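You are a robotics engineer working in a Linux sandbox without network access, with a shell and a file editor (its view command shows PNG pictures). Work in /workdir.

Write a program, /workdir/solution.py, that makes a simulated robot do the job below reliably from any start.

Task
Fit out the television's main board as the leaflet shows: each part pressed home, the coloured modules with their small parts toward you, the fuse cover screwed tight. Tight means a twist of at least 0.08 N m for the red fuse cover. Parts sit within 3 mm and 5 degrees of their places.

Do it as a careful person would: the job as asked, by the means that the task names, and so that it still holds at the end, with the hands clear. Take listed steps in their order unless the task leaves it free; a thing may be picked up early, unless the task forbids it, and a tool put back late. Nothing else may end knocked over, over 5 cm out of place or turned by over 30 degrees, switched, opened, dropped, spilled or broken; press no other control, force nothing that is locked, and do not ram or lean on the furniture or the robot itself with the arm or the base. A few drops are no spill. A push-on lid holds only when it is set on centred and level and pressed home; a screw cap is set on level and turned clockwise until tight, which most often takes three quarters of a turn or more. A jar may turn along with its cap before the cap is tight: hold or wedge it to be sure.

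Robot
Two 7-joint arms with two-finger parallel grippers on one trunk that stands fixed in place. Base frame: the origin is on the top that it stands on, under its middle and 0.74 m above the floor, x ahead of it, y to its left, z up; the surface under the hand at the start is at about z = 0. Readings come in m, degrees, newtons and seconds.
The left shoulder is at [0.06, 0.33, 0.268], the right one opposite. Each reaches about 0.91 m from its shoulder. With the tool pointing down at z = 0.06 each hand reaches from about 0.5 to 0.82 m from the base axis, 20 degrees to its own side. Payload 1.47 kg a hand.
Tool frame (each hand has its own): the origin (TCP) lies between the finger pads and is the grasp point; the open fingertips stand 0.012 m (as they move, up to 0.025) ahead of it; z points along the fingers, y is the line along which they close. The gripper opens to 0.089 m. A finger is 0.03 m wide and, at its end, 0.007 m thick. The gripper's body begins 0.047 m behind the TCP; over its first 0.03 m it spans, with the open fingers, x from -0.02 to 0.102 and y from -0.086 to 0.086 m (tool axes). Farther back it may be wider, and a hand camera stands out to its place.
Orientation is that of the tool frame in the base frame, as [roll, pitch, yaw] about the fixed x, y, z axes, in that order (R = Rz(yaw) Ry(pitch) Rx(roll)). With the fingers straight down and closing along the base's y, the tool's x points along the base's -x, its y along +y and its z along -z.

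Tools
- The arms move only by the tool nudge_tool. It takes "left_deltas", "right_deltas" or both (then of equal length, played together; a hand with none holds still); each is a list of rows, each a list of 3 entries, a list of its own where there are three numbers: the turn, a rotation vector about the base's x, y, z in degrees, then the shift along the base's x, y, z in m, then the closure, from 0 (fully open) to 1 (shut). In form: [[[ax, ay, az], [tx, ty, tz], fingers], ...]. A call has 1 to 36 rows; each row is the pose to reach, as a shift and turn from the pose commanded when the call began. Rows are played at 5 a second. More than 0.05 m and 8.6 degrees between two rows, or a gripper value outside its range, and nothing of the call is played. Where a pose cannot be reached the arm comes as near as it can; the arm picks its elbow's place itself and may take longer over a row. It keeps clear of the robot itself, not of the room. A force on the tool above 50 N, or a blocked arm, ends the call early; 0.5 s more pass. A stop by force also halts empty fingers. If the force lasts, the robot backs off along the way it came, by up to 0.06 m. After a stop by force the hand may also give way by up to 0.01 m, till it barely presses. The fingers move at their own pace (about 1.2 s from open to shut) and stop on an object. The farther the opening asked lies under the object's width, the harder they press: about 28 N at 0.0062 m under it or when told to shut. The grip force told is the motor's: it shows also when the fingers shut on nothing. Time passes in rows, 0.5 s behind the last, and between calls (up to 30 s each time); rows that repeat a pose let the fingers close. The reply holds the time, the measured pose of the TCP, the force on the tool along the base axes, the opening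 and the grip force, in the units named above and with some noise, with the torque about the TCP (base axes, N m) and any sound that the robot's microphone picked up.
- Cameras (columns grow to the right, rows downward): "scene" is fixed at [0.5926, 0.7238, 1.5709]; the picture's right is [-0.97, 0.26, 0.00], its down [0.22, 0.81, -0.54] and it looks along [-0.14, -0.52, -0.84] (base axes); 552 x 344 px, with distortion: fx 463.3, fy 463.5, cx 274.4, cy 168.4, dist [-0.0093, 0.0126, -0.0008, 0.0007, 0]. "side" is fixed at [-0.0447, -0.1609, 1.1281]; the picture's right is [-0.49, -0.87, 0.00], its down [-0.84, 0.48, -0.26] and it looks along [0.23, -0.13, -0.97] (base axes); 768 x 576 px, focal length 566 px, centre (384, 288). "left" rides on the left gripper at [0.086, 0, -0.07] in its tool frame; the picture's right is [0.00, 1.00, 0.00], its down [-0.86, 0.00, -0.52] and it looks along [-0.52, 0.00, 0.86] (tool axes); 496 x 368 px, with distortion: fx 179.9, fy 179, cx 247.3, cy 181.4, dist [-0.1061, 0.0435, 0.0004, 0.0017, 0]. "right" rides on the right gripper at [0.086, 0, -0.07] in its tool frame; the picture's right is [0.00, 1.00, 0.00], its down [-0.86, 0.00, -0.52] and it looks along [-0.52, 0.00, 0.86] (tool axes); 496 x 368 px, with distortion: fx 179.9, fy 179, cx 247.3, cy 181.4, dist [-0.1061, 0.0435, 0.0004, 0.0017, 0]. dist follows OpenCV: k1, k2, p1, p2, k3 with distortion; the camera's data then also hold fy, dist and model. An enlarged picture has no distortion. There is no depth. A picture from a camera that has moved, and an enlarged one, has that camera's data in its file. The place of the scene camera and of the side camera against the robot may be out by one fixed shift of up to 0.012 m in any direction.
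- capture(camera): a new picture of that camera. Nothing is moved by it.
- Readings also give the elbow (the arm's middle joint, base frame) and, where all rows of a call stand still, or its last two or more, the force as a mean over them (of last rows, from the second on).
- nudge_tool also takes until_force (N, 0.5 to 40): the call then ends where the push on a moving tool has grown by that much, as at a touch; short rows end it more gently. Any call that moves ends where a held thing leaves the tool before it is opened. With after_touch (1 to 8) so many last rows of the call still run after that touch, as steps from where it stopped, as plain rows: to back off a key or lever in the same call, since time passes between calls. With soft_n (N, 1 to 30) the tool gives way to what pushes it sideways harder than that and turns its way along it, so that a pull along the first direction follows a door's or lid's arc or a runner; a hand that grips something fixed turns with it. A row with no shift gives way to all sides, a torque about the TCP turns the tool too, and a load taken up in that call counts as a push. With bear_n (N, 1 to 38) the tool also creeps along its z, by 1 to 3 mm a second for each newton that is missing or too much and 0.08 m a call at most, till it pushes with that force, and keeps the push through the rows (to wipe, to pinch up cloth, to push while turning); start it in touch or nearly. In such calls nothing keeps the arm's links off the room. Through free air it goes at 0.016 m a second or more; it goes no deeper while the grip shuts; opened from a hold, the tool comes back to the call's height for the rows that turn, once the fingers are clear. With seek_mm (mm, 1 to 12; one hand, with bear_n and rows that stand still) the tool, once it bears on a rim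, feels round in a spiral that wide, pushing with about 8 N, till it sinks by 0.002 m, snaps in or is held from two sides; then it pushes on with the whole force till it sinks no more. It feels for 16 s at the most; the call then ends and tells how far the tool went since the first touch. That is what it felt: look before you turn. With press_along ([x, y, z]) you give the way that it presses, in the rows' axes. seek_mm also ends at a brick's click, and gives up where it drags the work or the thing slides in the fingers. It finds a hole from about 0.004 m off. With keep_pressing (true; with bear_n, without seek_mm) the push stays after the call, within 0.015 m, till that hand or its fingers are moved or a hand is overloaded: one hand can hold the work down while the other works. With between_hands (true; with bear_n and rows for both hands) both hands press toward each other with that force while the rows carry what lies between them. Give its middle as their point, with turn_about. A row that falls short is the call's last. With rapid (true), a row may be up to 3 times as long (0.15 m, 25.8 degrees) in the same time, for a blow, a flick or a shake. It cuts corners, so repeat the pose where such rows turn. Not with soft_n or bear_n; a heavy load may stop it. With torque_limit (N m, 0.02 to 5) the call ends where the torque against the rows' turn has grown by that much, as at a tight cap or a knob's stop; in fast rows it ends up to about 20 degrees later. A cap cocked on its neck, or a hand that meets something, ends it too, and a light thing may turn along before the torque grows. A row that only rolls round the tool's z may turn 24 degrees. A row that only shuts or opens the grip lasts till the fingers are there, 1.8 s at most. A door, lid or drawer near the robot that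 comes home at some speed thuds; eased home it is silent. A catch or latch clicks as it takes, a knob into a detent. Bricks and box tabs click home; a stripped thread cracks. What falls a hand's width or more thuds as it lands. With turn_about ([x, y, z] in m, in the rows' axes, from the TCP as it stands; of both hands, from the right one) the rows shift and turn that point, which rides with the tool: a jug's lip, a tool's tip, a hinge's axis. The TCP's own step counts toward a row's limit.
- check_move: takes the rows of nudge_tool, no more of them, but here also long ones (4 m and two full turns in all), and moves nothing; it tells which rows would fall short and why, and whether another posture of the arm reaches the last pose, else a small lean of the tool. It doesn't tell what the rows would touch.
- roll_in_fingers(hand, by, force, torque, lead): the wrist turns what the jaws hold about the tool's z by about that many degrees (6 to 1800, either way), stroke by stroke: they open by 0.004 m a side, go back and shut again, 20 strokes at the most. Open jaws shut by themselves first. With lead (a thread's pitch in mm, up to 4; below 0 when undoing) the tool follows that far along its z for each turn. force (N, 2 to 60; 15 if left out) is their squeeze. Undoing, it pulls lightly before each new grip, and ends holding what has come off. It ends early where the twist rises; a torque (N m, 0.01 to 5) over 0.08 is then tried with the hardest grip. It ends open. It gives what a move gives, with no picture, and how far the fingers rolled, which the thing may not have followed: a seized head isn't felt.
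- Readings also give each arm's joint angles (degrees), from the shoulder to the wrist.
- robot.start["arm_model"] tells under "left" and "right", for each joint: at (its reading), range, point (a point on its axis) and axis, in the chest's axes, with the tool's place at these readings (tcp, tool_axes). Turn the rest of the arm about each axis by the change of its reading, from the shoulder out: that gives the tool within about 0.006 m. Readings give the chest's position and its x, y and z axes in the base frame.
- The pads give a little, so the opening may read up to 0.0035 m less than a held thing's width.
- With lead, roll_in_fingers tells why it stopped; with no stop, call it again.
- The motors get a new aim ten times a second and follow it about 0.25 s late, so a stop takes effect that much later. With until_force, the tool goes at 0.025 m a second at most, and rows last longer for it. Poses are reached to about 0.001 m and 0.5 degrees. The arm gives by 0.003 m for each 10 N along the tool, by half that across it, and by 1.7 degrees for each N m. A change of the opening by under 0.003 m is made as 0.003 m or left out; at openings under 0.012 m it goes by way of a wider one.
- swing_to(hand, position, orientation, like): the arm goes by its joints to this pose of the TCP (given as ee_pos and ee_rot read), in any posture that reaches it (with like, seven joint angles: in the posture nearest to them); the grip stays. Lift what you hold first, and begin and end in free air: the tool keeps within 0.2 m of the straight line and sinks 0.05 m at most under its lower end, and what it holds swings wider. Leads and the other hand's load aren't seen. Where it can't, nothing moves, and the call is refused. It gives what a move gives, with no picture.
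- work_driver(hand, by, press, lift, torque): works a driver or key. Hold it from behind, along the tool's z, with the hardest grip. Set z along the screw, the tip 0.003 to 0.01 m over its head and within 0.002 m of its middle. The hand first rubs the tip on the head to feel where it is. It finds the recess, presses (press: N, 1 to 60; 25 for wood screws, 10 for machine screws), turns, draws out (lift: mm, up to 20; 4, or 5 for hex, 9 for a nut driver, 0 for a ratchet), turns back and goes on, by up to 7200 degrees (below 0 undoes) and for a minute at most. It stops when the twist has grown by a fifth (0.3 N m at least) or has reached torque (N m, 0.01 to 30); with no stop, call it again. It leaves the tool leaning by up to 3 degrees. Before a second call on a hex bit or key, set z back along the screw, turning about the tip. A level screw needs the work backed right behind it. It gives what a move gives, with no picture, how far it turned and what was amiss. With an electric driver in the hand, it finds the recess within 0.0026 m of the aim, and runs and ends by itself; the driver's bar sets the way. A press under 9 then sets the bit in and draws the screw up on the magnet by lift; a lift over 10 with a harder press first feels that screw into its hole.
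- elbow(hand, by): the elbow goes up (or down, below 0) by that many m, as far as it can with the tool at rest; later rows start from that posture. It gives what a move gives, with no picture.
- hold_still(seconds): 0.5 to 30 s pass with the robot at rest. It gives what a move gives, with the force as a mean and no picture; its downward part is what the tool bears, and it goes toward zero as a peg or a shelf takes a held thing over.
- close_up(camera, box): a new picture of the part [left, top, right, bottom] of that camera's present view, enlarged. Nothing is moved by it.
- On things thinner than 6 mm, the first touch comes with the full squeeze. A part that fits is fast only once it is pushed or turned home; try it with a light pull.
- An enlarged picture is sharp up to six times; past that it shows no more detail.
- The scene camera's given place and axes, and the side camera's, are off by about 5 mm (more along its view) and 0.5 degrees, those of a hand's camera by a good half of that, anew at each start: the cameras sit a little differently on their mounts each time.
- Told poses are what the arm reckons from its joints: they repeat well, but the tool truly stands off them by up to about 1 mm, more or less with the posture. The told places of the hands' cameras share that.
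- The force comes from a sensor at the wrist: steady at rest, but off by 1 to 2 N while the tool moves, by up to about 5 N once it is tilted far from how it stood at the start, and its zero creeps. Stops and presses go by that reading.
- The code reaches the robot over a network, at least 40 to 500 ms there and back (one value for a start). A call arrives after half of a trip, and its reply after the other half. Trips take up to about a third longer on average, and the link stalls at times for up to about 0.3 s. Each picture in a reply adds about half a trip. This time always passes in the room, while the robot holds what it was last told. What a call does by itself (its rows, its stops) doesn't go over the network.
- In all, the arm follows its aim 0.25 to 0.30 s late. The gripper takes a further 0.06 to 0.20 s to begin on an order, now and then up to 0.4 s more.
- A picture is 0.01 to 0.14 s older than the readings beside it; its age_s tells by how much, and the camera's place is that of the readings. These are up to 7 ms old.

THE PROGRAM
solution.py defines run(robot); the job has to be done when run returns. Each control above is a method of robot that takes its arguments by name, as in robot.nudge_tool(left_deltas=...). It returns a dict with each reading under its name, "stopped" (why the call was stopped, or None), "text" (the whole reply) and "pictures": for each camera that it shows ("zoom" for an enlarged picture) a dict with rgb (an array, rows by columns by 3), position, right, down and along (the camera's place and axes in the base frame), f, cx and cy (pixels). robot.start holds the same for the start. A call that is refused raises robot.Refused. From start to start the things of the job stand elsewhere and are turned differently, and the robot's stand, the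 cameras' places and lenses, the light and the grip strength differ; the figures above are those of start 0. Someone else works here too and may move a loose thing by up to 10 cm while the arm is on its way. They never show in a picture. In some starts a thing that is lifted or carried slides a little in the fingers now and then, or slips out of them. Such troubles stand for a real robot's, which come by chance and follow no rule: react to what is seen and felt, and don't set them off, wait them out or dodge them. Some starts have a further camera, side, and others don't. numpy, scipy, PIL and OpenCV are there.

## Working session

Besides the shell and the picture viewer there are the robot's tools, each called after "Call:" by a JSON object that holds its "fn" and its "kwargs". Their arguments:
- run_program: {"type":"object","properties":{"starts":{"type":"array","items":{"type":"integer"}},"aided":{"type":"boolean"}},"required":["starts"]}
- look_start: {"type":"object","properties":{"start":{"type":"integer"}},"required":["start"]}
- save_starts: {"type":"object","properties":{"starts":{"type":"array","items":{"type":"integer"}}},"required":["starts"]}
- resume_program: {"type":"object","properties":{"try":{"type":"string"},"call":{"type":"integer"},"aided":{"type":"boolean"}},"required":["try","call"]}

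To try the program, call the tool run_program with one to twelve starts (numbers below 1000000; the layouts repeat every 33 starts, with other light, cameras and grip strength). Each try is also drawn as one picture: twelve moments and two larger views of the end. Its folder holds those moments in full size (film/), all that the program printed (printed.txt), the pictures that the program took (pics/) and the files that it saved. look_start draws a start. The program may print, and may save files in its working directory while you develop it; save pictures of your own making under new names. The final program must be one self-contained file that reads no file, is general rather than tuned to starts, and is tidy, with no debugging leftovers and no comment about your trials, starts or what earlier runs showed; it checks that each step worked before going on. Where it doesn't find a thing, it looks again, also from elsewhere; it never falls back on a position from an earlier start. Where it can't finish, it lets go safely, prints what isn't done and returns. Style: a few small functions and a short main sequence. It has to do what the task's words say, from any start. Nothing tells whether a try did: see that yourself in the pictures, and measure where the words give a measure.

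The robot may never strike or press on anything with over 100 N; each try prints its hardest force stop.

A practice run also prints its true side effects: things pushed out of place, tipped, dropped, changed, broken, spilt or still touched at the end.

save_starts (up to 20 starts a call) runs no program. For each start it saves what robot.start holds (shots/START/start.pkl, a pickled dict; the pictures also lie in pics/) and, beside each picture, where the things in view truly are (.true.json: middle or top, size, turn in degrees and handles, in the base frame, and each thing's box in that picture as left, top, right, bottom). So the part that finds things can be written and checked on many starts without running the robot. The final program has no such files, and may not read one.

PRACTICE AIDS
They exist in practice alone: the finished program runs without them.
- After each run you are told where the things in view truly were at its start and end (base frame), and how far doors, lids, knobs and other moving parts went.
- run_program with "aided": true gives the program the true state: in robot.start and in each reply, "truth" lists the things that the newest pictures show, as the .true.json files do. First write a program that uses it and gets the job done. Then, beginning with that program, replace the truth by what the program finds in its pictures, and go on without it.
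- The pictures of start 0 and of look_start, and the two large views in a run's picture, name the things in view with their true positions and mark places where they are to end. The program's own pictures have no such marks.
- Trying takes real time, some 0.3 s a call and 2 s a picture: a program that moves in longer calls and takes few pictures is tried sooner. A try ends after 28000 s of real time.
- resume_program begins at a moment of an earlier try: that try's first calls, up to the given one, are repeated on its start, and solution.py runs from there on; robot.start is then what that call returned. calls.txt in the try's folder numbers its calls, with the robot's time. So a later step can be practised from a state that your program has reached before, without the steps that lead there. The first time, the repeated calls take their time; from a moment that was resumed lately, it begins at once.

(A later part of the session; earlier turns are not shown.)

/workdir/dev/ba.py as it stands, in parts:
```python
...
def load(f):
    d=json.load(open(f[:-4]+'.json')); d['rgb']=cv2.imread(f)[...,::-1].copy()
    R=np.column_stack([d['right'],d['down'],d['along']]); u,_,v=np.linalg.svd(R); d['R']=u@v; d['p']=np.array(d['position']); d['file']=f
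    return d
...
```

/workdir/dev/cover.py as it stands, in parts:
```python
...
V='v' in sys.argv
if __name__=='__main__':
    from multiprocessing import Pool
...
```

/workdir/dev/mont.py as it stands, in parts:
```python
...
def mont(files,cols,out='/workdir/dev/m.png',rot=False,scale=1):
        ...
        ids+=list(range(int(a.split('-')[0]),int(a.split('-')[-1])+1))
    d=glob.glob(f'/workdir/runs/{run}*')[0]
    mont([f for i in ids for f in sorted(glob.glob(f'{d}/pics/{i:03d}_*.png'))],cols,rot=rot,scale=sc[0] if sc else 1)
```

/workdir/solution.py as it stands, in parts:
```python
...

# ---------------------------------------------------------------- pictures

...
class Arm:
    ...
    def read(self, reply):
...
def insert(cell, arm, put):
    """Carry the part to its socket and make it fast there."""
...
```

```bash
cd /workdir && for s in 0 1 2 3; do cut -c1-260 runs/014_start$s/log.txt; done
```

```text
   4     7 locate_bench (1.3s) [ 311.5 -290.4   -0. ] leaflet [222.1  -0.2  -0. ]
  17    25 calibrate (2.0s) left mount [-0.7  4.4  2.4 -0.   0.1 -0.3] board [ 311.  -289.1   -0.     0.1   -0.    -0.1]
  31    49 calibrate (2.0s) right mount [-4.   1.  -2.   0.1 -0.  -0.1] board [ 309.9 -289.4   -0.2    0.1   -0.     0.1]
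  48    67 survey (5.1s) missing [] green  [359  -8  30]; red mo [300 -10  30]; blue m [359  79  31]; yellow [238  79  34]; white  [296  79  32]; shield [ 465 -110   28]; shield [ 36 -95  28]; capaci [ 324 -510   13]; heat s [ 455 -242   10]; flybac [ 529 -653
  48    67 ==== STEP 0 blue module
  55    82 pinpoint (0.5s)   blue module [357.8  78.9  31.7] z[ -1   0 100] y[  1 100   0] sup 0.50 gain [10323.  3255.]
  55    82 pinpoint (0.5s)   blue module [357.7  79.1  38.8] z[  9  -5 -99] y[  -3 -100    4] sup 0.33 gain [9360. 3881.] tumbled
  55    82 inspect (1.4s) blue module [357.8  78.9  31.7] z[ -1   0 100] y[  1 100   0] moved [-1.5  0.2  1.1] T[blue p [ 0.8  0.9 -0.3] -90.0 0 [0.007, 0.056]]
  55    82 first_move (0.2s) right stopovers 0 cost 1.3 lean 1/0 w 12.0 open 26/26 tool [-0. -0. 59.] to [ 382.5 -298.2   28.8]
  67   111 take (0.4s) refined [-0.2 -0.2  1.2  1.3  0.6  0.1] opening 12.1
  71   117 check_hold (0.3s)   sup 0.45 change [ 0.2  0.2  0.1  0.3  0.3 -0.1]
  74   120 line_up (0.6s)   socket [-0.1 -0.5  0.1] off [-0.1 -0.8 10.8 -0.3  0.2 -0.4]
  75   123    . nudge_tool None ['heard: snap']
  75   123 lower (0.0s)   38.0 by [-0.6  0.1 -9.7  0.8 -0.4  0.2] force [8.4 2.3 7. ] foot z 30.0 heard: snap
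  78   127 let_go (0.0s)   [ 380.8 -298.9   54.5] z[ -1  -1 100] y[  0 100   1] T[blue p [-0.2  0.1  0.5] -90.0 2 [0.029, 0.078]]
  78   127 ==== STEP 6 white module
  84   135 pinpoint (0.4s)   white module [298.1  77.8  32.3] z[ -3   0 100] y[  0 100   0] sup 0.49 gain [8382. 3339.]
  84   135 pinpoint (0.4s)   white module [300.4  78.1  35.7] z[ -2  -1 100] y[  0 100   1] sup 0.38 gain [7421. 3495.] tumbled
  84   135 inspect (1.3s) white module [298.1  77.8  32.3] z[ -3   0 100] y[  0 100   0] moved [ 1.8 -0.8  0.5] T[white  [ 1.1 -0.2  0.3] -90.0 0 [0.007, 0.056]]
  84   135 first_move (0.2s) right stopovers 0 cost 1.4 lean 2/0 w 12.0 open 26/26 tool [-0. -0. 59.] to [ 315.3 -244.2   28.8]
  93   154 take (0.4s) refined [-0.9  1.1  0.5  1.4  1.6  0.1] opening 12.1
  97   159 check_hold (0.3s)   sup 0.52 change [ 0.1  0.5 -0.1  0.2  0.2 -0.2]
 100   162 line_up (0.5s)   socket [ 0.  -0.5  0.1] off [ 0.2 -0.  10.5  0.2 -0.2 -0.2]
 101   165    . nudge_tool None ['heard: snap']
 101   165 lower (0.0s)   38.0 by [-2.1 -0.3 -8.5  0.5 -0.9 -0.1] force [9.1 4.2 4.6] foot z 30.9 heard: snap
 104   169 let_go (0.0s)   [ 313.9 -244.7   55.4] z[ -2  -1 100] y[  0 100   1] T[white  [-0.1  0.3  1.4] -90.0 3 [0.029, 0.079]]
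 104   169 ==== STEP 8 shield can
 110   178 pinpoint (0.4s)   shield can [ 466.7 -112.    28.1] z[  0   0 100] y[ 93 -36   0] sup 0.73 gain [23738.  6587.]
 110   178 inspect (0.7s) shield can [ 466.7 -112.    28.1] z[  0   0 100] y[ 93 -36   0] moved [ 1.4 -1.9  0.2] T[copper [0.7 0.  1.1] -21.0 0 [0.0, 0.055]]
 110   178 first_move (0.3s) left stopovers 0 cost 1.4 lean 0/0 w 25.4 open 39/39 tool [-0. -0. 56.] to [ 315.3 -244.2   28.8]
 121   202 take (0.4s) refined [ 0.1  0.8 -0.3  0.  -0.  -0.2] opening 25.3
 125   205 check_hold (0.2s)   sup 0.82 change [-1.3 -0.4 -0.6 -0.4 -0.8  0.1]
 128   208 line_up (0.5s)   socket [0.9 0.1 0.5] off [-0.6 -0.5 53.  -0.  -0.  -0.3]
 129   214 lower (0.0s)   38.0 by [ -0.1   0.9 -53.3   0.2  -0.    0. ] force [ 2.2 -7.1  7.7] foot z 29.0 
 132   217 let_go (0.0s)   [ 315.5 -243.7   56.6] z[  0   0 100] y[   0 -100    0] T[copper [0.5 1.3 1.6] -90.0 0 [0.028, 0.083]] T[white  [1.5 1.3 2.6] -90.0 3 [0.029, 0.079]]
 132   217 SETBACK the shield can didn't go home
 132   217 END wall 232 cpu 22
   4     8 locate_bench (1.3s) [ 362.2 -137.1    0. ] leaflet [221.   24.1   0. ]
  17    28 calibrate (1.9s) left mount [-0.2 -0.3 -4.2 -0.2 -0.1  0.2] board [ 359.8 -139.7   -0.3    0.    -0.     0. ]
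  31    55 calibrate (2.0s) right mount [ 0.7 -0.2  4.2 -0.  -0.1 -0.1] board [ 359.7 -139.7    0.     0.    -0.     0.1]
  48    80 survey (5.5s) missing [] green  [408 142  30]; red mo [349 141  31]; blue m [409 229  31]; yellow [288 228  31]; shield [508  -7  28]; flybac [ 525 -388   15]; heat s [ 206 -333   11]; heat s [ 534 -122   10]; relay [ 230 -277   11]; capaci [ 536 -2
  48    80 ==== STEP 3 flyback transformer
  55    98 pinpoint (0.3s)   flyback transformer [ 524.9 -388.4   17. ] z[-99 -15   0] y[ 15 -99  -1] sup 0.42 gain [16643.  5466.]
  55    98 pinpoint (0.3s)   flyback transformer [ 524.9 -388.4   17. ] z[-99 -15  -1] y[-15  99   1] sup 0.42 gain [16533.  5468.] tumbled
  55    98 inspect (1.1s) flyback transformer [ 524.9 -388.4   17. ] z[-99 -15   0] y[ 15 -99  -1] moved [-0.5 -0.6  2.1] T[flybac [-0.1  0.6  1. ] -82.0 90 [0.0, 0.031]]
  55    98 first_move (0.8s) right stopovers 1 cost 3.4 lean 30/60 w 46.0 open 60/60 tool [-15.3   0.   36.8] to [ 590.1 -519.4    0. ]
  67   127 take (1.8s) refined [ 0.1  0.2 -0.4 -0.3  0.6  0.1] opening 46.0
  70   133 check_hold (0.2s)   sup 0.66 change [ 1.3  0.3  0.  -0.3 -0.5 -0. ]
  73   142    . nudge_tool stopped in row 7 (right hand): the force on the tool changed by as much as was asked; the commanded pose now lies on the row's line, as far along as t []
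  73   142 lower (0.0s)   2.5 by [-0.1 -0.2 -4.2  0.   0.   0. ] force [0.1 0.  1.6] foot z 1.1 
  76   147 let_go (0.0s)   [ 590.2 -520.    31.1] z[ -1   0 100] y[  0 100   0] T[flybac [-0.8  0.   1.1] 90.0 0 [0.0, 0.06]]
  83   159 pinpoint (0.3s)   flyback transformer [ 591.2 -520.1   30. ] z[  0   0 100] y[ -2 100   0] sup 0.50 gain [15008.  4476.]
  83   159 inspect (0.8s) flyback transformer [ 591.2 -520.1   30. ] z[  0   0 100] y[ -2 100   0] moved [ 0.9 -0.1 -1.1] T[flybac [ 0.2 -0.1 -0. ] 90.0 0 [0.0, 0.06]]
  83   159 first_move (0.2s) right stopovers 0 cost 1.2 lean 0/0 w 30.5 open 44/44 tool [-0.  -0.  51.7] to [ 432.4 -267.7   29. ]
  92   180 take (0.4s) refined [-0.3  0.5  1.   0.5  0.1  0.4] opening 31.2
  96   186 check_hold (0.3s)   sup 0.30 change [ 1.8 -0.2  0.3  0.   1.4  0.2]
  99   190 line_up (0.5s)   socket [-0.1  0.2  0.4] off [ 0.3 -1.2 12.2 -0.3  0.2  0.2]
 100   193    . nudge_tool None ['heard: snap']
 100   193 lower (0.0s)   38.0 by [-1.1  0.4 -9.1  0.8 -1.3  0.2] force [13.7  3.4  6. ] foot z 32.6 heard: snap
 103   198 let_go (0.0s)   [ 431.7 -268.1   62.7] z[ -2  -1 100] y[ -1 100   1] T[flybac [ 0.7 -0.1  2.7] 90.0 3 [0.029, 0.09]]
 103   198 ==== STEP 15 fuse
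 112   213 pinpoint (0.2s)   fuse [351.3 236.4  24.7] z[ -7  15 -99] y[  0 -99 -15] sup 0.59 gain [37. 25.]
 118   222 pinpoint (0.3s)   fuse [348.2 225.1  16.1] z[   0 -100    0] y[-100    0    0] sup 0.43 gain [647. 558.]
 118   222 pinpoint (0.4s)   fuse [348.2 224.8  16.3] z[   0 -100   -1] y[-100    0    0] sup 0.41 gain [668. 554.] tumbled
 118   222 inspect (1.7s) fuse [348.2 225.1  16.1] z[   0 -100    0] y[-100    0    0] moved [8.7 5.2 2.7] T[white  [  1.2  -2.9 -15.9] -90.0 0 [0.007, 0.056]]
 118   222 SETBACK there is no way to take the fuse
 118   222 ==== STEP 16 fuse cover
 126   239 pinpoint (0.3s)   fuse cover [ 138.4 -482.8   14.8] z[  1   4 100] y[  0 100  -4] sup 0.59 gain [7541. 1965.]
 131   250    REFUSED swing_to it found no way there; nothing moved
 131   250 SETBACK swing_to was refused: it found no way there; nothing moved
 135   256    REFUSED swing_to it found no way there; nothing moved
 135   256 SETBACK swing_to was refused: it found no way there; nothing moved
 141   263    REFUSED swing_to it found no way there; nothing moved
 141   263 SETBACK swing_to was refused: it found no way there; nothing moved
 143   265    REFUSED swing_to it found no way there; nothing moved
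 143   265 SETBACK swing_to was refused: it found no way there; nothing moved
 147   269    REFUSED swing_to it found no way there; nothing moved
 147   269 SETBACK swing_to was refused: it found no way there; nothing moved
 153   275    REFUSED swing_to it found no way there; nothing moved
 153   275 SETBACK swing_to was refused: it found no way there; nothing moved
 153   275 SETBACK the right arm can't get there: swing_to was refused: it found no way there; nothing moved
 153   275 END wall 256 cpu 24
   5     8 locate_bench (1.3s) [359.5  59.1  -0. ] leaflet [203.7   1.5   0. ]
  17    28 calibrate (1.9s) left mount [-1.3  2.8 -1.7 -0.3 -0.2  0. ] board [359.9  61.3  -0.3   0.   -0.    0. ]
  32    53 calibrate (2.0s) right mount [ 2.  -4.   1.4 -0.1 -0.3 -0.1] board [360.1  60.8   0.    0.   -0.1   0. ]
  50    77 survey (5.8s) missing [] green  [410 341  30]; blue m [408 429  32]; red mo [348 342  31]; white  [347 429  32]; yellow [287 429  32]; tuner [406 271   7]; flybac [ 353 -175   16]; heat s [483 -49   9]; shield [129 476  25]; power  [ 399 -428   19];
  50    77 ==== STEP 4 heat sink
  57    95 pinpoint (0.6s)   heat sink [483.4 -48.3  10. ] z[27 96  0] y[ 96 -27   0] sup 0.69 gain [7200. 1979.]
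  57    95 inspect (1.0s) heat sink [483.4 -48.3  10. ] z[27 96  0] y[ 96 -27   0] moved [0.3 0.3 0.8] T[heat s [0.4 0.7 1. ] 165.0 90 [0.0, 0.018]]
  57    95 first_move (1.1s) right stopovers 2 cost 1.8 lean 15/15 w 34.0 open 48/48 tool [25.8 13.1 17. ] to [ 584.8 -230.7    9. ]
  66   122 take (0.4s) refined [ 0.3 -0.6 -0.4 -0.7 -0.7 -0.1] opening 34.0
  69   128 check_hold (0.2s)   sup 0.47 change [ -4.4  -0.3   3.9   0.1 -12.   -0.1]
  72   137    . nudge_tool stopped in row 3 (right hand): the force on the tool changed by as much as was asked; the commanded pose now lies on the row's line, as far along as t []
  72   137 lower (0.0s)   2.5 by [ 0.   0.2 -0.5 -0.  -0.  -0.1] force [-0.1  0.1  0.4] foot z 13.4 
  75   141 let_go (0.0s)   [ 569.9 -239.3   13.4] z[-87 -50   0] y[-50  87   1] T[heat s [ 0.9 -1.3  4.4] -60.0 90 [0.0, 0.018]]
  83   152 pinpoint (0.6s)   heat sink [ 569.1 -237.6   10.3] z[-87 -49   1] y[-49  87   1] sup 0.57 gain [7843. 2068.]
  83   152 inspect (1.1s) heat sink [ 569.1 -237.6   10.3] z[-87 -49   1] y[-49  87   1] moved [-0.8  1.7 -3.2] T[heat s [0.1 0.4 1.3] -60.0 90 [0.0, 0.018]]
  83   152 first_move (0.8s) right stopovers 1 cost 3.2 lean 29/60 w 31.0 open 45/45 tool [25.1  0.  31.5] to [ 610.1 -299.2    0. ]
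  94   177 take (0.5s) refined [-0.7 -0.4  0.5  0.  -1.4  0.4] opening 32.0
  98   185 check_hold (0.2s)   sup 0.59 change [-0.3 -0.2  0.8  0.1 -0.2  0.1]
 101   194    . nudge_tool stopped in row 7 (right hand): the force on the tool changed by as much as was asked; the commanded pose now lies on the row's line, as far along as t []
 101   194 lower (0.0s)   2.5 by [ 0.  -0.1 -4.3 -0.1 -0.1  0. ] force [0.1 0.5 0.9] foot z 0.3 
 104   198 let_go (0.0s)   [ 610.2 -299.3   17.3] z[  0   0 100] y[-87 -50   0] T[heat s [0.2 0.7 0.3] 30.0 0 [0.0, 0.034]]
 111   212 pinpoint (0.5s)   heat sink [ 610.4 -298.7   17.7] z[  0  -1 100] y[-87 -49   0] sup 0.68 gain [1402.  614.]
 111   212 inspect (0.8s) heat sink [ 610.4 -298.7   17.7] z[  0  -1 100] y[-87 -49   0] moved [0.3 0.5 0.4] T[heat s [0.4 1.3 0.7] 30.0 0 [0.0, 0.034]]
 111   212 first_move (0.2s) right stopovers 0 cost 0.9 lean 1/0 w 18.0 open 32/32 tool [-0.  -0.  35.1] to [432.6  -9.2  29.1]
 117   224 SETBACK the heat sink isn't where it was
 117   224 ==== STEP 10 capacitor
 124   234 pinpoint (0.2s)   capacitor [ 505.4 -126.1   12.9] z[ 32 -95   3] y[-95 -32   0] sup 0.63 gain [8048. 2481.]
 124   234 inspect (0.6s) capacitor [ 505.4 -126.1   12.9] z[ 32 -95   3] y[-95 -32   0] moved [-0.   0.1 -0.1] T[smooth [0.4 0.9 0.9] 19.0 90 [0.0, 0.024]]
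 124   234 first_move (1.4s) right stopovers 1 cost 2.2 lean 28/60 w 23.8 open 38/38 tool [20.1  0.  32.5] to [ 510.1 -199.2    0. ]
 133   259 take (0.4s) refined [-0.  -0.5  1.2  2.2  0.7 -0.2] opening 24.8
 136   263 check_hold (0.2s)   sup 0.61 change [ 0.7 -0.7 -0.1  0.1 -0.3  0.1]
 139   272    . nudge_tool stopped in row 6 (right hand): the force on the tool changed by as much as was asked; the commanded pose now lies on the row's line, as far along as t []
 139   272 lower (0.0s)   2.5 by [ 0.3  0.4 -4.1 -0.   0.  -0.1] force [-0.1 -0.2  0.8] foot z 0.8 
 142   277 let_go (0.0s)   [ 510.5 -199.2   21.8] z[  0   0 100] y[-100    0    0] T[smooth [0.5 0.8 0.8] -1.0 0 [0.0, 0.042]]
 149   290 pinpoint (0.3s)   capacitor [ 510.5 -199.4   21.7] z[  0   1 100] y[  0 100  -1] sup 0.65 gain [4857. 2241.]
 155   300 pinpoint (0.5s)   capacitor [ 510.4 -199.6   21.9] z[  0   0 100] y[  0 100   0] sup 0.60 gain [9789. 4485.]
 155   300 inspect (1.5s) capacitor [ 510.4 -199.6   21.9] z[  0   0 100] y[  0 100   0] moved [-0.  -0.4  0. ] T[smooth [0.4 0.4 0.9] -1.0 0 [0.0, 0.042]]
 155   300 first_move (0.7s) right stopovers 0 cost 1.5 lean 0/0 w 23.8 open 38/38 tool [-0.  -0.  42.8] to [365.5 -17.3  29. ]
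 164   324 take (0.4s) refined [ 0.4  0.2  0.4  0.8 -0.9  0. ] opening 24.8
 168   330 check_hold (0.2s)   sup 0.64 change [ 0.   0.3  0.2  0.   0.7 -0. ]
 171   334 line_up (0.5s)   socket [-0.2  0.1  0.2] off [-0.1  1.  13.7 -0.3 -0.   0.3]
 172   337    . nudge_tool None ['heard: snap']
 172   337 lower (0.0s)   38.0 by [  0.1  -1.1 -17.4   0.4  -0.2  -0.1] force [14.9  8.8 -1.7] foot z 25.5 heard: snap
 175   342 let_go (0.0s)   [365.3 -17.3  46.5] z[  0   0 100] y[-50  86   0] T[smooth [ 0.3  0.7 -2.5] 30.0 0 [0.028, 0.07]]
 175   342 END wall 317 cpu 32
   5     8 locate_bench (1.4s) [ 361.8 -336.5   -0. ] leaflet [155.5 -55.   -0. ]
  18    25 calibrate (2.1s) left mount [ 3.1  2.3 -2.5 -0.1 -0.1 -0. ] board [ 358.7 -339.5   -0.3    0.    -0.    -0.1]
  32    46 calibrate (1.9s) right mount [ 0.9  2.  -2.6 -0.2 -0.1  0. ] board [ 360.  -339.8   -0.6    0.    -0.    -0.3]
  61    92 survey (10.4s) missing ['heat sink'] green  [410 -59  30]; blue m [410  28  30]; red mo [349 -58  31]; yellow [288  29  30]; white  [347  29  30]; power  [ 454 -629   17]; shield [159 -50  30]; shield [582  70  25]; tuner [102  78   9]; fuse c [ 173
  61    92 ==== STEP 12 tuner
  70   107 pinpoint (0.3s)   tuner [105.5  78.3   9.3] z[-81 -59   0] y[-59  81  -1] sup 0.58 gain [18117.  5125.]
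  70   107 inspect (0.8s) tuner [105.5  78.3   9.3] z[-81 -59   0] y[-59  81  -1] moved [3.7 0.4 0.7] T[tuner  [-0.5  0.3  0.3] -54.0 90 [0.0, 0.018]]
  70   107 first_move (1.2s) right stopovers 2 cost 1.3 lean 15/15 w 54.0 open 68/68 tool [23.1 -0.  20.4] to [151.9 104.4   9. ]
  80   127 take (0.4s) refined [-0.3 -0.1  0.4  0.5  0.1  0.1] opening 53.9
  82   129 check_hold (0.2s)   sup 0.62 change [-0.2 -0.3  1.1  0.1 -0.7  0.2]
  85   138    . nudge_tool stopped in row 8 (right hand): the force on the tool changed by as much as was asked; the commanded pose now lies on the row's line, as far along as t []
  85   138 lower (0.0s)   2.5 by [ 0.3  0.7 -4.8  0.  -0.1  0. ] force [ 0.1 -0.3  1.2] foot z 9.3 
  88   141 let_go (0.0s)   [151.8  81.1   9.4] z[   0 -100    0] y[-100    0    0] T[tuner  [-0.2 -0.9  0.4] 0.0 90 [0.0, 0.018]]
  95   151 pinpoint (0.3s)   tuner [152.2  82.2   9.8] z[   0 -100   -1] y[-100    0   -1] sup 0.62 gain [17803.  4819.]
  95   151 inspect (0.8s) tuner [152.2  82.2   9.8] z[   0 -100   -1] y[-100    0   -1] moved [0.4 1.1 0.4] T[tuner  [0.2 0.2 0.8] 0.0 90 [0.0, 0.018]]
  95   151 first_move (0.5s) left stopovers 1 cost 3.3 lean 15/75 w 54.0 open 68/68 tool [24.5  0.  39.3] to [ 92.  121.4   0. ]
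 107   175 take (0.4s) refined [-1.1 -0.4 -0.5 -0.6  0.8  0.4] opening 53.9
 109   179 check_hold (0.1s)   sup 0.90 change [-0.5  0.4 -0.  -0.1 -0.3  0.1]
 112   187    . nudge_tool stopped in row 8 (left hand): the force on the tool changed by as much as was asked; the commanded pose now lies on the row's line, as far along as th []
 112   187 lower (0.0s)   2.5 by [ 0.   0.1 -5.4  0.   0.2 -0.1] force [ 0.3 -0.1  0.4] foot z -0.2 
 115   191 let_go (0.0s)   [ 91.4 121.8  23.1] z[  0   0 100] y[  0 100   0] T[tuner  [ 0.4  0.8 -0.9] -90.0 0 [0.0, 0.047]]
 123   205 pinpoint (0.2s)   tuner [ 89.9 121.9  24.1] z[  0   0 100] y[  0 100   0] sup 0.73 gain [5672. 2237.]
 123   205 inspect (0.7s) tuner [ 89.9 121.9  24.1] z[  0   0 100] y[  0 100   0] moved [-1.5  0.1  1. ] T[tuner  [-1.1  0.9  0.1] -90.0 0 [0.0, 0.047]]
 123   205 first_move (0.2s) right stopovers 0 cost 1.8 lean 15/15 w 54.0 open 68/68 tool [ 5.1  0.  45.6] to [ 294.9 -219.4   28.4]
 135   231 take (0.3s) refined [ 0.7  0.   0.5  0.2  0.3 -0.1] opening 53.9
 140   238 check_hold (0.2s)   sup 0.84 change [-0.5 -0.3  0.6  0.   0.4 -0. ]
 143   241 line_up (0.4s)   socket [-0.3 -0.3  0.7] off [ 0.2  0.1 11.4 -0.1 -0.   0.1]
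 144   244    . nudge_tool None ['heard: snap']
 144   244 lower (0.0s)   38.0 by [  0.1   0.4 -14.6   0.2   0.5   0. ] force [9.3 2.7 0.2] foot z 26.0 heard: snap
 147   247 let_go (0.0s)   [ 294.7 -219.3   49.3] z[  1   0 100] y[  0 100   0] T[tuner  [-0.3  0.7 -3.7] -90.0 1 [0.029, 0.076]]
 147   247 ==== STEP 13 relay
 154   258    REFUSED swing_to it found no way there; nothing moved
 154   258 SETBACK swing_to was refused: it found no way there; nothing moved
 156   261    REFUSED swing_to it found no way there; nothing moved
 156   261 SETBACK swing_to was refused: it found no way there; nothing moved
 162   266    REFUSED swing_to it found no way there; nothing moved
 162   266 SETBACK swing_to was refused: it found no way there; nothing moved
 164   267    REFUSED swing_to it found no way there; nothing moved
 164   267 SETBACK swing_to was refused: it found no way there; nothing moved
 168   270    REFUSED swing_to it found no way there; nothing moved
 168   270 SETBACK swing_to was refused: it found no way there; nothing moved
 174   274    REFUSED swing_to it found no way there; nothing moved
 174   274 SETBACK swing_to was refused: it found no way there; nothing moved
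 174   274 SETBACK the right arm can't get there: swing_to was refused: it found no way there; nothing moved
 174   274 ==== STEP 17 power transformer
 181   284 pinpoint (0.5s)   power transformer [ 455.6 -628.    17.9] z[-50  87  -3] y[87 50  0] sup 0.56 gain [15783.  5411.]
 181   284 inspect (0.9s) power transformer [ 455.6 -628.    17.9] z[-50  87  -3] y[87 50  0] moved [1.3 1.3 1.1] T[power  [-0.4  0.  -0.1] -149.0 90 [0.0, 0.036]]
 181   284 first_move (0.7s) right stopovers 1 cost 3.1 lean 47/45 w 44.0 open 58/58 tool [16.5 -0.  43. ] to [ 108.4 -678.7    0. ]
 193   309 take (0.6s) refined [-0.2  0.2  1.4 -0.4  0.   0.5] opening 44.0
 197   314 check_hold (0.2s)   sup 0.30 change [ 0.8 -0.2 -0.5 -0.1  3.2 -0.1]
 200   322    . nudge_tool stopped in row 7 (right hand): the force on the tool changed by as much as was asked; the commanded pose now lies on the row's line, as far along as t []
 200   322 lower (0.0s)   2.5 by [ 0.6 -0.3 -4.1 -0.   0.1 -0.1] force [0.  0.3 1.9] foot z 1.1 
 203   326 let_go (0.0s)   [ 108.2 -678.9   24.4] z[  0   0 100] y[ -1 100   0] T[power  [2.2 0.1 1.4] -90.0 0 [0.0, 0.045]]
 209   335 pinpoint (0.5s)   power transformer [ 105.2 -678.8   23.6] z[  1   1 100] y[  0 100  -1] sup 0.44 gain [15536.  5108.]
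 209   335 pinpoint (0.4s)   power transformer [ 105.2 -678.8   23.6] z[  2   1 100] y[  0 100  -1] sup 0.44 gain [15483.  5108.] tumbled
 209   335 inspect (1.2s) power transformer [ 105.2 -678.8   23.6] z[  1   1 100] y[  0 100  -1] moved [-3.1  0.1 -0.8] T[power  [-0.8  0.2  0.6] -90.0 0 [0.0, 0.045]]
 209   335 first_move (0.2s) right stopovers 0 cost 1.8 lean 1/0 w 44.0 open 58/58 tool [-0.   0.  44.5] to [ 293.8 -457.8   28.4]
 218   354 take (0.3s) refined [ 0.1  0.4  0.1  0.5 -1.   0.2] opening 44.0
 222   360 check_hold (0.2s)   sup 0.44 change [ 1.   0.1  0.6 -0.   4.2 -0. ]
 225   362 line_up (0.5s)   socket [ 0.3 -0.1  0.1] off [ 0.1  0.2 10.6  0.1 -0.2 -0.4]
 226   365    . nudge_tool None ['heard: snap']
 226   365 lower (0.0s)   38.0 by [ -0.2  -0.2 -13.5  -0.4  -0.1   0.3] force [ 6.6 -6.9  4.1] foot z 25.6 heard: snap
 229   369 let_go (0.0s)   [ 294.1 -457.9   48.2] z[ -1   1 100] y[  1 100  -1] T[power  [ 0.1  0.1 -3.8] -91.0 0 [0.029, 0.074]]
 229   369 END wall 344 cpu 33
```

```bash
cd /workdir && sed 's/ [lr][01]//g' dev/cover.log | grep FAIL | cut -c1-150; cat > dev/rec.py <<'E'
import pickle,cv2,numpy as np,glob
def records(run):
    f=open(glob.glob(f'/workdir/runs/{run}')[0]+'/rec.pkl','rb'); out=[]
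    while True:
        try: out.append(pickle.load(f))
        except EOFError: return out
def unslim(r):
    return {**r,'pictures':{k:{**p,'rgb':cv2.imdecode(p['rgb'],1)} for k,p in r['pictures'].items()}}
class Stop(BaseException): pass
class Replay:
    class Refused(Exception): pass
    def __init__(s,run,until=10**9): s.R=records(run); s.start=unslim(s.R[0][2]); s.k=0; s.until=until
    def __getattr__(s,name):
        def f(**kw):
            s.k+=1
            if s.k>=len(s.R) or s.k>s.until or s.R[s.k][0]!=name: raise Stop(s.k)
            r=s.R[s.k][2]
            if isinstance(r,str): raise s.Refused(r)
            return unslim(r)
        return f
def replay(run,until=10**9,patch=None):
    """Runs the try's own program on its replies; returns its globals, with the calls of some functions in CALLS."""
    G={'REPLAY':int(run.split('start')[1]),'__name__':'sol'}
    import sys,types; m=types.ModuleType('sol'); m.__dict__.update(G); sys.modules['sol']=m; G=m.__dict__
    exec(compile(open(f'/workdir/runs/{run}/solution.py').read(),'sol','exec'),G)
    if patch: patch(G)
    try: G['run'](Replay(run,until))
    except Stop as e: G['STOPPED']=e
    return G
E
export OMP_NUM_THREADS=1 OPENBLAS_NUM_THREADS=1; python3 - <<'E'
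import sys; sys.path.insert(0,'dev')
from core import *
from rec import *
np.set_printoptions(precision=1)
for run in ('014_start1','014_start3'):
    R=records(run); last=None
    for k,(n,kw,r) in enumerate(R):
        if isinstance(r,str): print(run,k,np.array(last[kw['hand']+'_joint angles']),'->',np.array(kw['like']),np.array(last[kw['hand']+'_ee_pos'])*1e3,np.array(kw['position'])*1e3)
        elif 't' in r and 'left_ee_pos' in r: last=r
np.set_printoptions(precision=2)
R=records('014_start1')
for k,(n,kw,r) in enumerate(R):
    if isinstance(r,str) or 'left_ee_pos' not in r: continue
    if n=='nudge_tool' and 56<k<104:
        side='left' if 'left_deltas' in kw else 'right'; row=kw[side+'_deltas'][-1]
        print(k,len(kw[side+'_deltas']),np.array(row[1])*1e3,'miss',(np.array(r[side+'_ee_pos'])-last[side+'_ee_pos']-row[1])*1e3,np.array(r[side+'_contact_force']),round(r['t']-last['t'],1))
    last=r
print(R[73][2]['text'])
E
```

```text
1 0 17.2 3.6  - r2!capa l2!tune FAIL:relay[-131. -138.    9.] - r2!powe
4 0 17.8 3.7  r2!heat r2!heat r2!capa l2!tune FAIL:relay[-237.   10.    9.] r2!rela - -
4 1 17.3 3.7  r2!heat l2!tune FAIL:relay[-237.   10.    9.] - -
9 1 18.8 3.3  r2!flyb r2!heat - l2!rela FAIL:relay[ -42. -201.    9.]
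12 0 18.7 4.0  r2!flyb r2!heat l2!tune FAIL:relay[-110. -202.    9.] - -
12 1 18.1 3.3  r2!flyb r2!heat r2!heat FAIL:relay[-110. -202.    9.] - -
17 0 18.9 3.5  - FAIL:shiel[243. 246.  27.] r2!capa r2!tune l2!rela - l2!powe
22 1 18.8 4.8  - l2!capa r2!capa l2!tune FAIL:relay[-128.   99.    9.] -
26 0 23.7 4.2  r2!flyb r2!rela FAIL:relay[-117.  -73.    9.] - - r2!powe
26 1 24.5 6.9  r2!flyb r2!heat l2!capa r2!capa FAIL:relay[-117.  -73.    9.] - -
30 0 20.1 3.9  - FAIL:capac[ 248. -237.   12.] l2!tune r2!rela -
30 1 22.7 4.9  - FAIL:capac[ 248. -237.   12.] r2!rela -
014_start1 131 [-11.1 -46.4  -8.8 121.3 156.5 -72.3 -48.5] -> [-58.6 -67.4   8.1 139.3 124.7  -8.   -9.7] [ 215.  -505.6  430.4] [ 191.2 -597.3  629.6]
014_start1 135 [-84.6 -76.5  23.9 150.   84.8  35.4  26.2] -> [-153.5 -109.3   41.8  175.4   61.1  120.6   68. ] [ 321.8 -561.3  556.4] [ 113.1 -510.   148.9]
014_start1 141 [-145.3 -104.    37.5  172.5   64.1  112.    63.5] -> [-153.5 -109.3   41.8  175.4   61.1  120.6   68. ] [ 143.2 -540.1  184.5] [ 113.1 -510.   148.9]
014_start1 143 [-144.4  -95.4   33.   164.7   64.9  112.4   84.2] -> [-153.5 -109.3   41.8  175.4   61.1  120.6   68. ] [ 186.2 -551.2  233. ] [ 113.1 -510.   148.9]
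014_start1 147 [-145.6  -95.1   36.   170.1   59.3   99.5   82.2] -> [-153.5 -109.3   41.8  175.4   61.1  120.6   68. ] [ 104.5 -561.6  199.4] [ 113.1 -510.   148.9]
014_start1 153 [-145.3 -100.4   43.5  171.    59.6  113.3   70.9] -> [-153.5 -109.3   41.8  175.4   61.1  120.6   68. ] [ 132.7 -516.7  158.2] [ 113.1 -510.   148.9]
014_start3 154 [  45.9   32.  -106.4   96.    19.9  108.6   38.3] -> [  69.1   93.7 -148.4  176.3   44.2  110.1   44. ] [ 355.  -570.4  358.1] [ 169. -425.  148.]
014_start3 156 [  57.    63.4 -127.2  136.1   32.3  109.6   40.6] -> [  69.1   93.7 -148.4  176.3   44.2  110.1   44. ] [ 230.1 -486.1  248.3] [ 169. -425.  148.]
014_start3 162 [  67.7   88.  -146.8  168.2   44.6  109.    42.2] -> [  69.1   93.7 -148.4  176.3   44.2  110.1   44. ] [ 188.5 -439.7  180.7] [ 169. -425.  148.]
014_start3 164 [  72.2   86.  -151.2  160.7   43.6   87.2   52.9] -> [  69.1   93.7 -148.4  176.3   44.2  110.1   44. ] [ 201.7 -529.1  266.9] [ 169. -425.  148.]
014_start3 168 [  66.2   93.  -151.7  169.4   49.7  105.5   53.5] -> [  69.1   93.7 -148.4  176.3   44.2  110.1   44. ] [ 202.5 -470.   204. ] [ 169. -425.  148.]
014_start3 174 [  69.    91.6 -147.   174.2   47.4  110.8   50. ] -> [  69.1   93.7 -148.4  176.3   44.2  110.1   44. ] [ 187.1 -426.4  156.7] [ 169. -425.  148.]
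60 1 [0. 0. 0.] miss [-0.2  0.3 -0.8] [-0.4 -1.4 -0.1] 1.0
62 1 [0. 0. 0.] miss [0. 0. 0.] [-0.6 -1.4 -0.1] 2.1
63 4 [  0.22   0.16 -74.26] miss [ 0.18 -0.76  0.46] [-0.3 -1.1  0.2] 4.0
65 3 [  0.07   1.25 -34.69] miss [0.23 0.75 0.09] [-0.6 -1.2  0. ] 3.0
66 1 [0. 0. 0.] miss [-0.1 -0.2  0. ] [-0.1 -1.4 -0.2] 2.1
67 6 [ -0.05   0.33 109.07] miss [-0.15 -0.63 -0.27] [-0.4 -1.2 -1.1] 5.4
71 2 [-0.99 -0.19 -1.51] miss [-0.01  0.19  0.11] [-0.5 -2.3 -1. ] 1.8
72 6 [   0.01    0.07 -105.11] miss [ 0.19 -0.37  0.21] [-0.4 -2.4 -0.9] 5.2
73 13 [  0.   0. -12.] miss [-0.1 -0.2  7.8] [-0.3 -2.4  0.7] 2.2
74 1 [0.   0.   0.18] miss [ 0.    0.   -0.18] [-0.2 -2.6  0.7] 1.0
75 1 [0. 0. 0.] miss [ 0.   0.  -0.1] [-0.3 -2.5  0.5] 1.4
76 5 [-0.    0.08 97.53] miss [-0.5   0.22  0.67] [-0.4 -2.5  0.2] 1.9
79 1 [0. 0. 0.] miss [0.1 0.1 1.3] [1.  0.3 0.6] 1.6
82 1 [0. 0. 0.] miss [ 0.2 -0.1  0.1] [-0.5 -0.7 -0.1] 1.0
85 1 [0. 0. 0.] miss [0.  0.2 0.2] [ 0.2 -0.1 -0.1] 1.0
87 1 [0. 0. 0.] miss [ 0.   0.  -0.1] [0.1 0.  0.2] 2.1
88 4 [ -0.27   0.04 -74.22] miss [-0.73  0.36 -0.28] [ 0.  -0.1  0. ] 4.0
90 3 [  0.36  -0.34 -34.32] miss [ 0.94 -0.46  0.42] [ 0.  -0.1  0.1] 3.0
91 1 [0. 0. 0.] miss [-0.1  0.1 -0.1] [-0.1 -0.2  0.3] 1.3
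92 6 [  1.14   0.03 109.23] miss [-0.14  0.27  0.57] [-0.1 -0.1 -1.4] 5.4
95 4 [ -0.61  -0.35 -59.02] miss [-0.39  0.05  0.32] [-0.1 -0.3 -1. ] 3.9
98 2 [ 0.06  0.69 -9.53] miss [ 0.24 -1.19  0.43] [-2.4 -0.8  1.7] 2.6
99 2 [-0.24  1.19 -1.43] miss [ 0.34 -1.19  1.23] [-2.3 -4.3  2.7] 1.2
100 11 [  0.     0.   -28.23] miss [-1.1   0.4  19.13] [11.4 -0.9  8.7] 3.1
101 1 [0.  0.  1.5] miss [-0.3  0.  -1.4] [14.6 -1.   2.7] 1.2
102 1 [0. 0. 0.] miss [ 0.   0.  -0.1] [ 0.2 -0.2  0.1] 1.9
103 3 [-1.21 -0.01 49.59] miss [-11.39   0.61  -8.69] [ 0.4 -0.2  0.1] 2.2
t: 142.5
left_ee_pos: [0.3294, 0.3301, 0.6181]
left_ee_rot: [179.8, -10.0, 0.1]
left_contact_force: [-0.1, 0.1, -0.2]
left_torque: [-0.02, -0.04, 0.01]
left_opening: 0.0887
left_gripper_force: 0.1
left_joint angles: [1.1, -20.1, -0.8, 68.1, -0.1, 122.0, 0.4]
left_elbow: [0.0092, 0.3319, 0.561]
right_ee_pos: [0.5739, -0.5199, 0.0362]
right_ee_rot: [179.9, -61.3, 0.6]
right_contact_force: [-0.3, -2.4, 0.7]
right_torque: [0.19, 0.04, 0.28]
right_opening: 0.046
right_gripper_force: 27.1
right_joint angles: [42.4, 59.9, -65.5, 138.1, 152.8, 71.4, -123.5]
right_elbow: [0.2881, -0.1872, 0.3961]
right joints allow a turn about the tool's z of: [340.0, -90.0]
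chest position: [-0.0, 0.0, 0.2679]
chest axes: [[1.0, 0.0, 0.0], [0.0, 1.0, 0.0], [0.0, 0.0, 1.0]]
stopped in row 7 (right hand): the force on the tool changed by as much as was asked; the commanded pose now lies on the row's line, as far along as the tool got
```

```bash
cd /workdir && export OMP_NUM_THREADS=1 OPENBLAS_NUM_THREADS=1; python3 - <<'E'
import sys; sys.path.insert(0,'dev')
from core import *
from rec import *
np.set_printoptions(precision=1)
R=records('014_start1')
for k in range(118,132):
    n,kw,r=R[k]
    if n=='swing_to' and not isinstance(r,str): print(k,kw['hand'],np.array(kw['like']),np.array(r[kw['hand']+'_joint angles']))
z=lambda run,ks:[cv2.imdecode(r['pictures']['zoom']['rgb'],1)[...,::-1] for R in [records(run)] for k,(n,kw,r) in enumerate(R) if n=='close_up' and k in ks]
print([k for k,(n,kw,r) in enumerate(R) if n=='close_up'])
mont(z('014_start1',range(32,39))+z('014_start1',range(84,100))+z('014_start0',range(49,73)),4,scale=1)
E
```

```text
119 left [ -0. -20.  -0.  68.  -0. 122.  -0.] [  0.8 -19.8  -0.5  67.7  -0.1 122.2   0.2]
120 right [ 31.9 -38.4   6.4 168.6 -10.   83.1 160. ] [ 31.6 -38.1   6.4 168.5 -10.1  82.9 159.7]
123 right [  2.8 -43.   -8.5 159.3 -14.4  73.5 167. ] [  0.1 -42.9  -6.4 159.4 -12.7  73.1 165.1]
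124 right [-50.8 -40.3 -38.  156.3   0.8  84.9  44. ] [-50.1 -40.3 -38.4 156.3   0.6  84.9  44.3]
127 right [-30.4 -50.2 -12.  168.8 -27.5  70.4 -56. ] [-29.9 -50.2 -12.3 168.8 -27.7  70.5 -55.7]
130 right [-126.4  -83.5   10.6  139.6   48.6  106.2   47.5] [-11.1 -46.4  -8.8 121.3 156.5 -72.3 -48.5]
[3, 4, 8, 11, 14, 17, 22, 25, 28, 31, 35, 39, 41, 42, 43, 44, 45, 46, 47, 48, 52, 55, 61, 64, 70, 80, 83, 86, 89, 94, 96, 97, 109, 112, 115, 118, 122, 126, 129]
```

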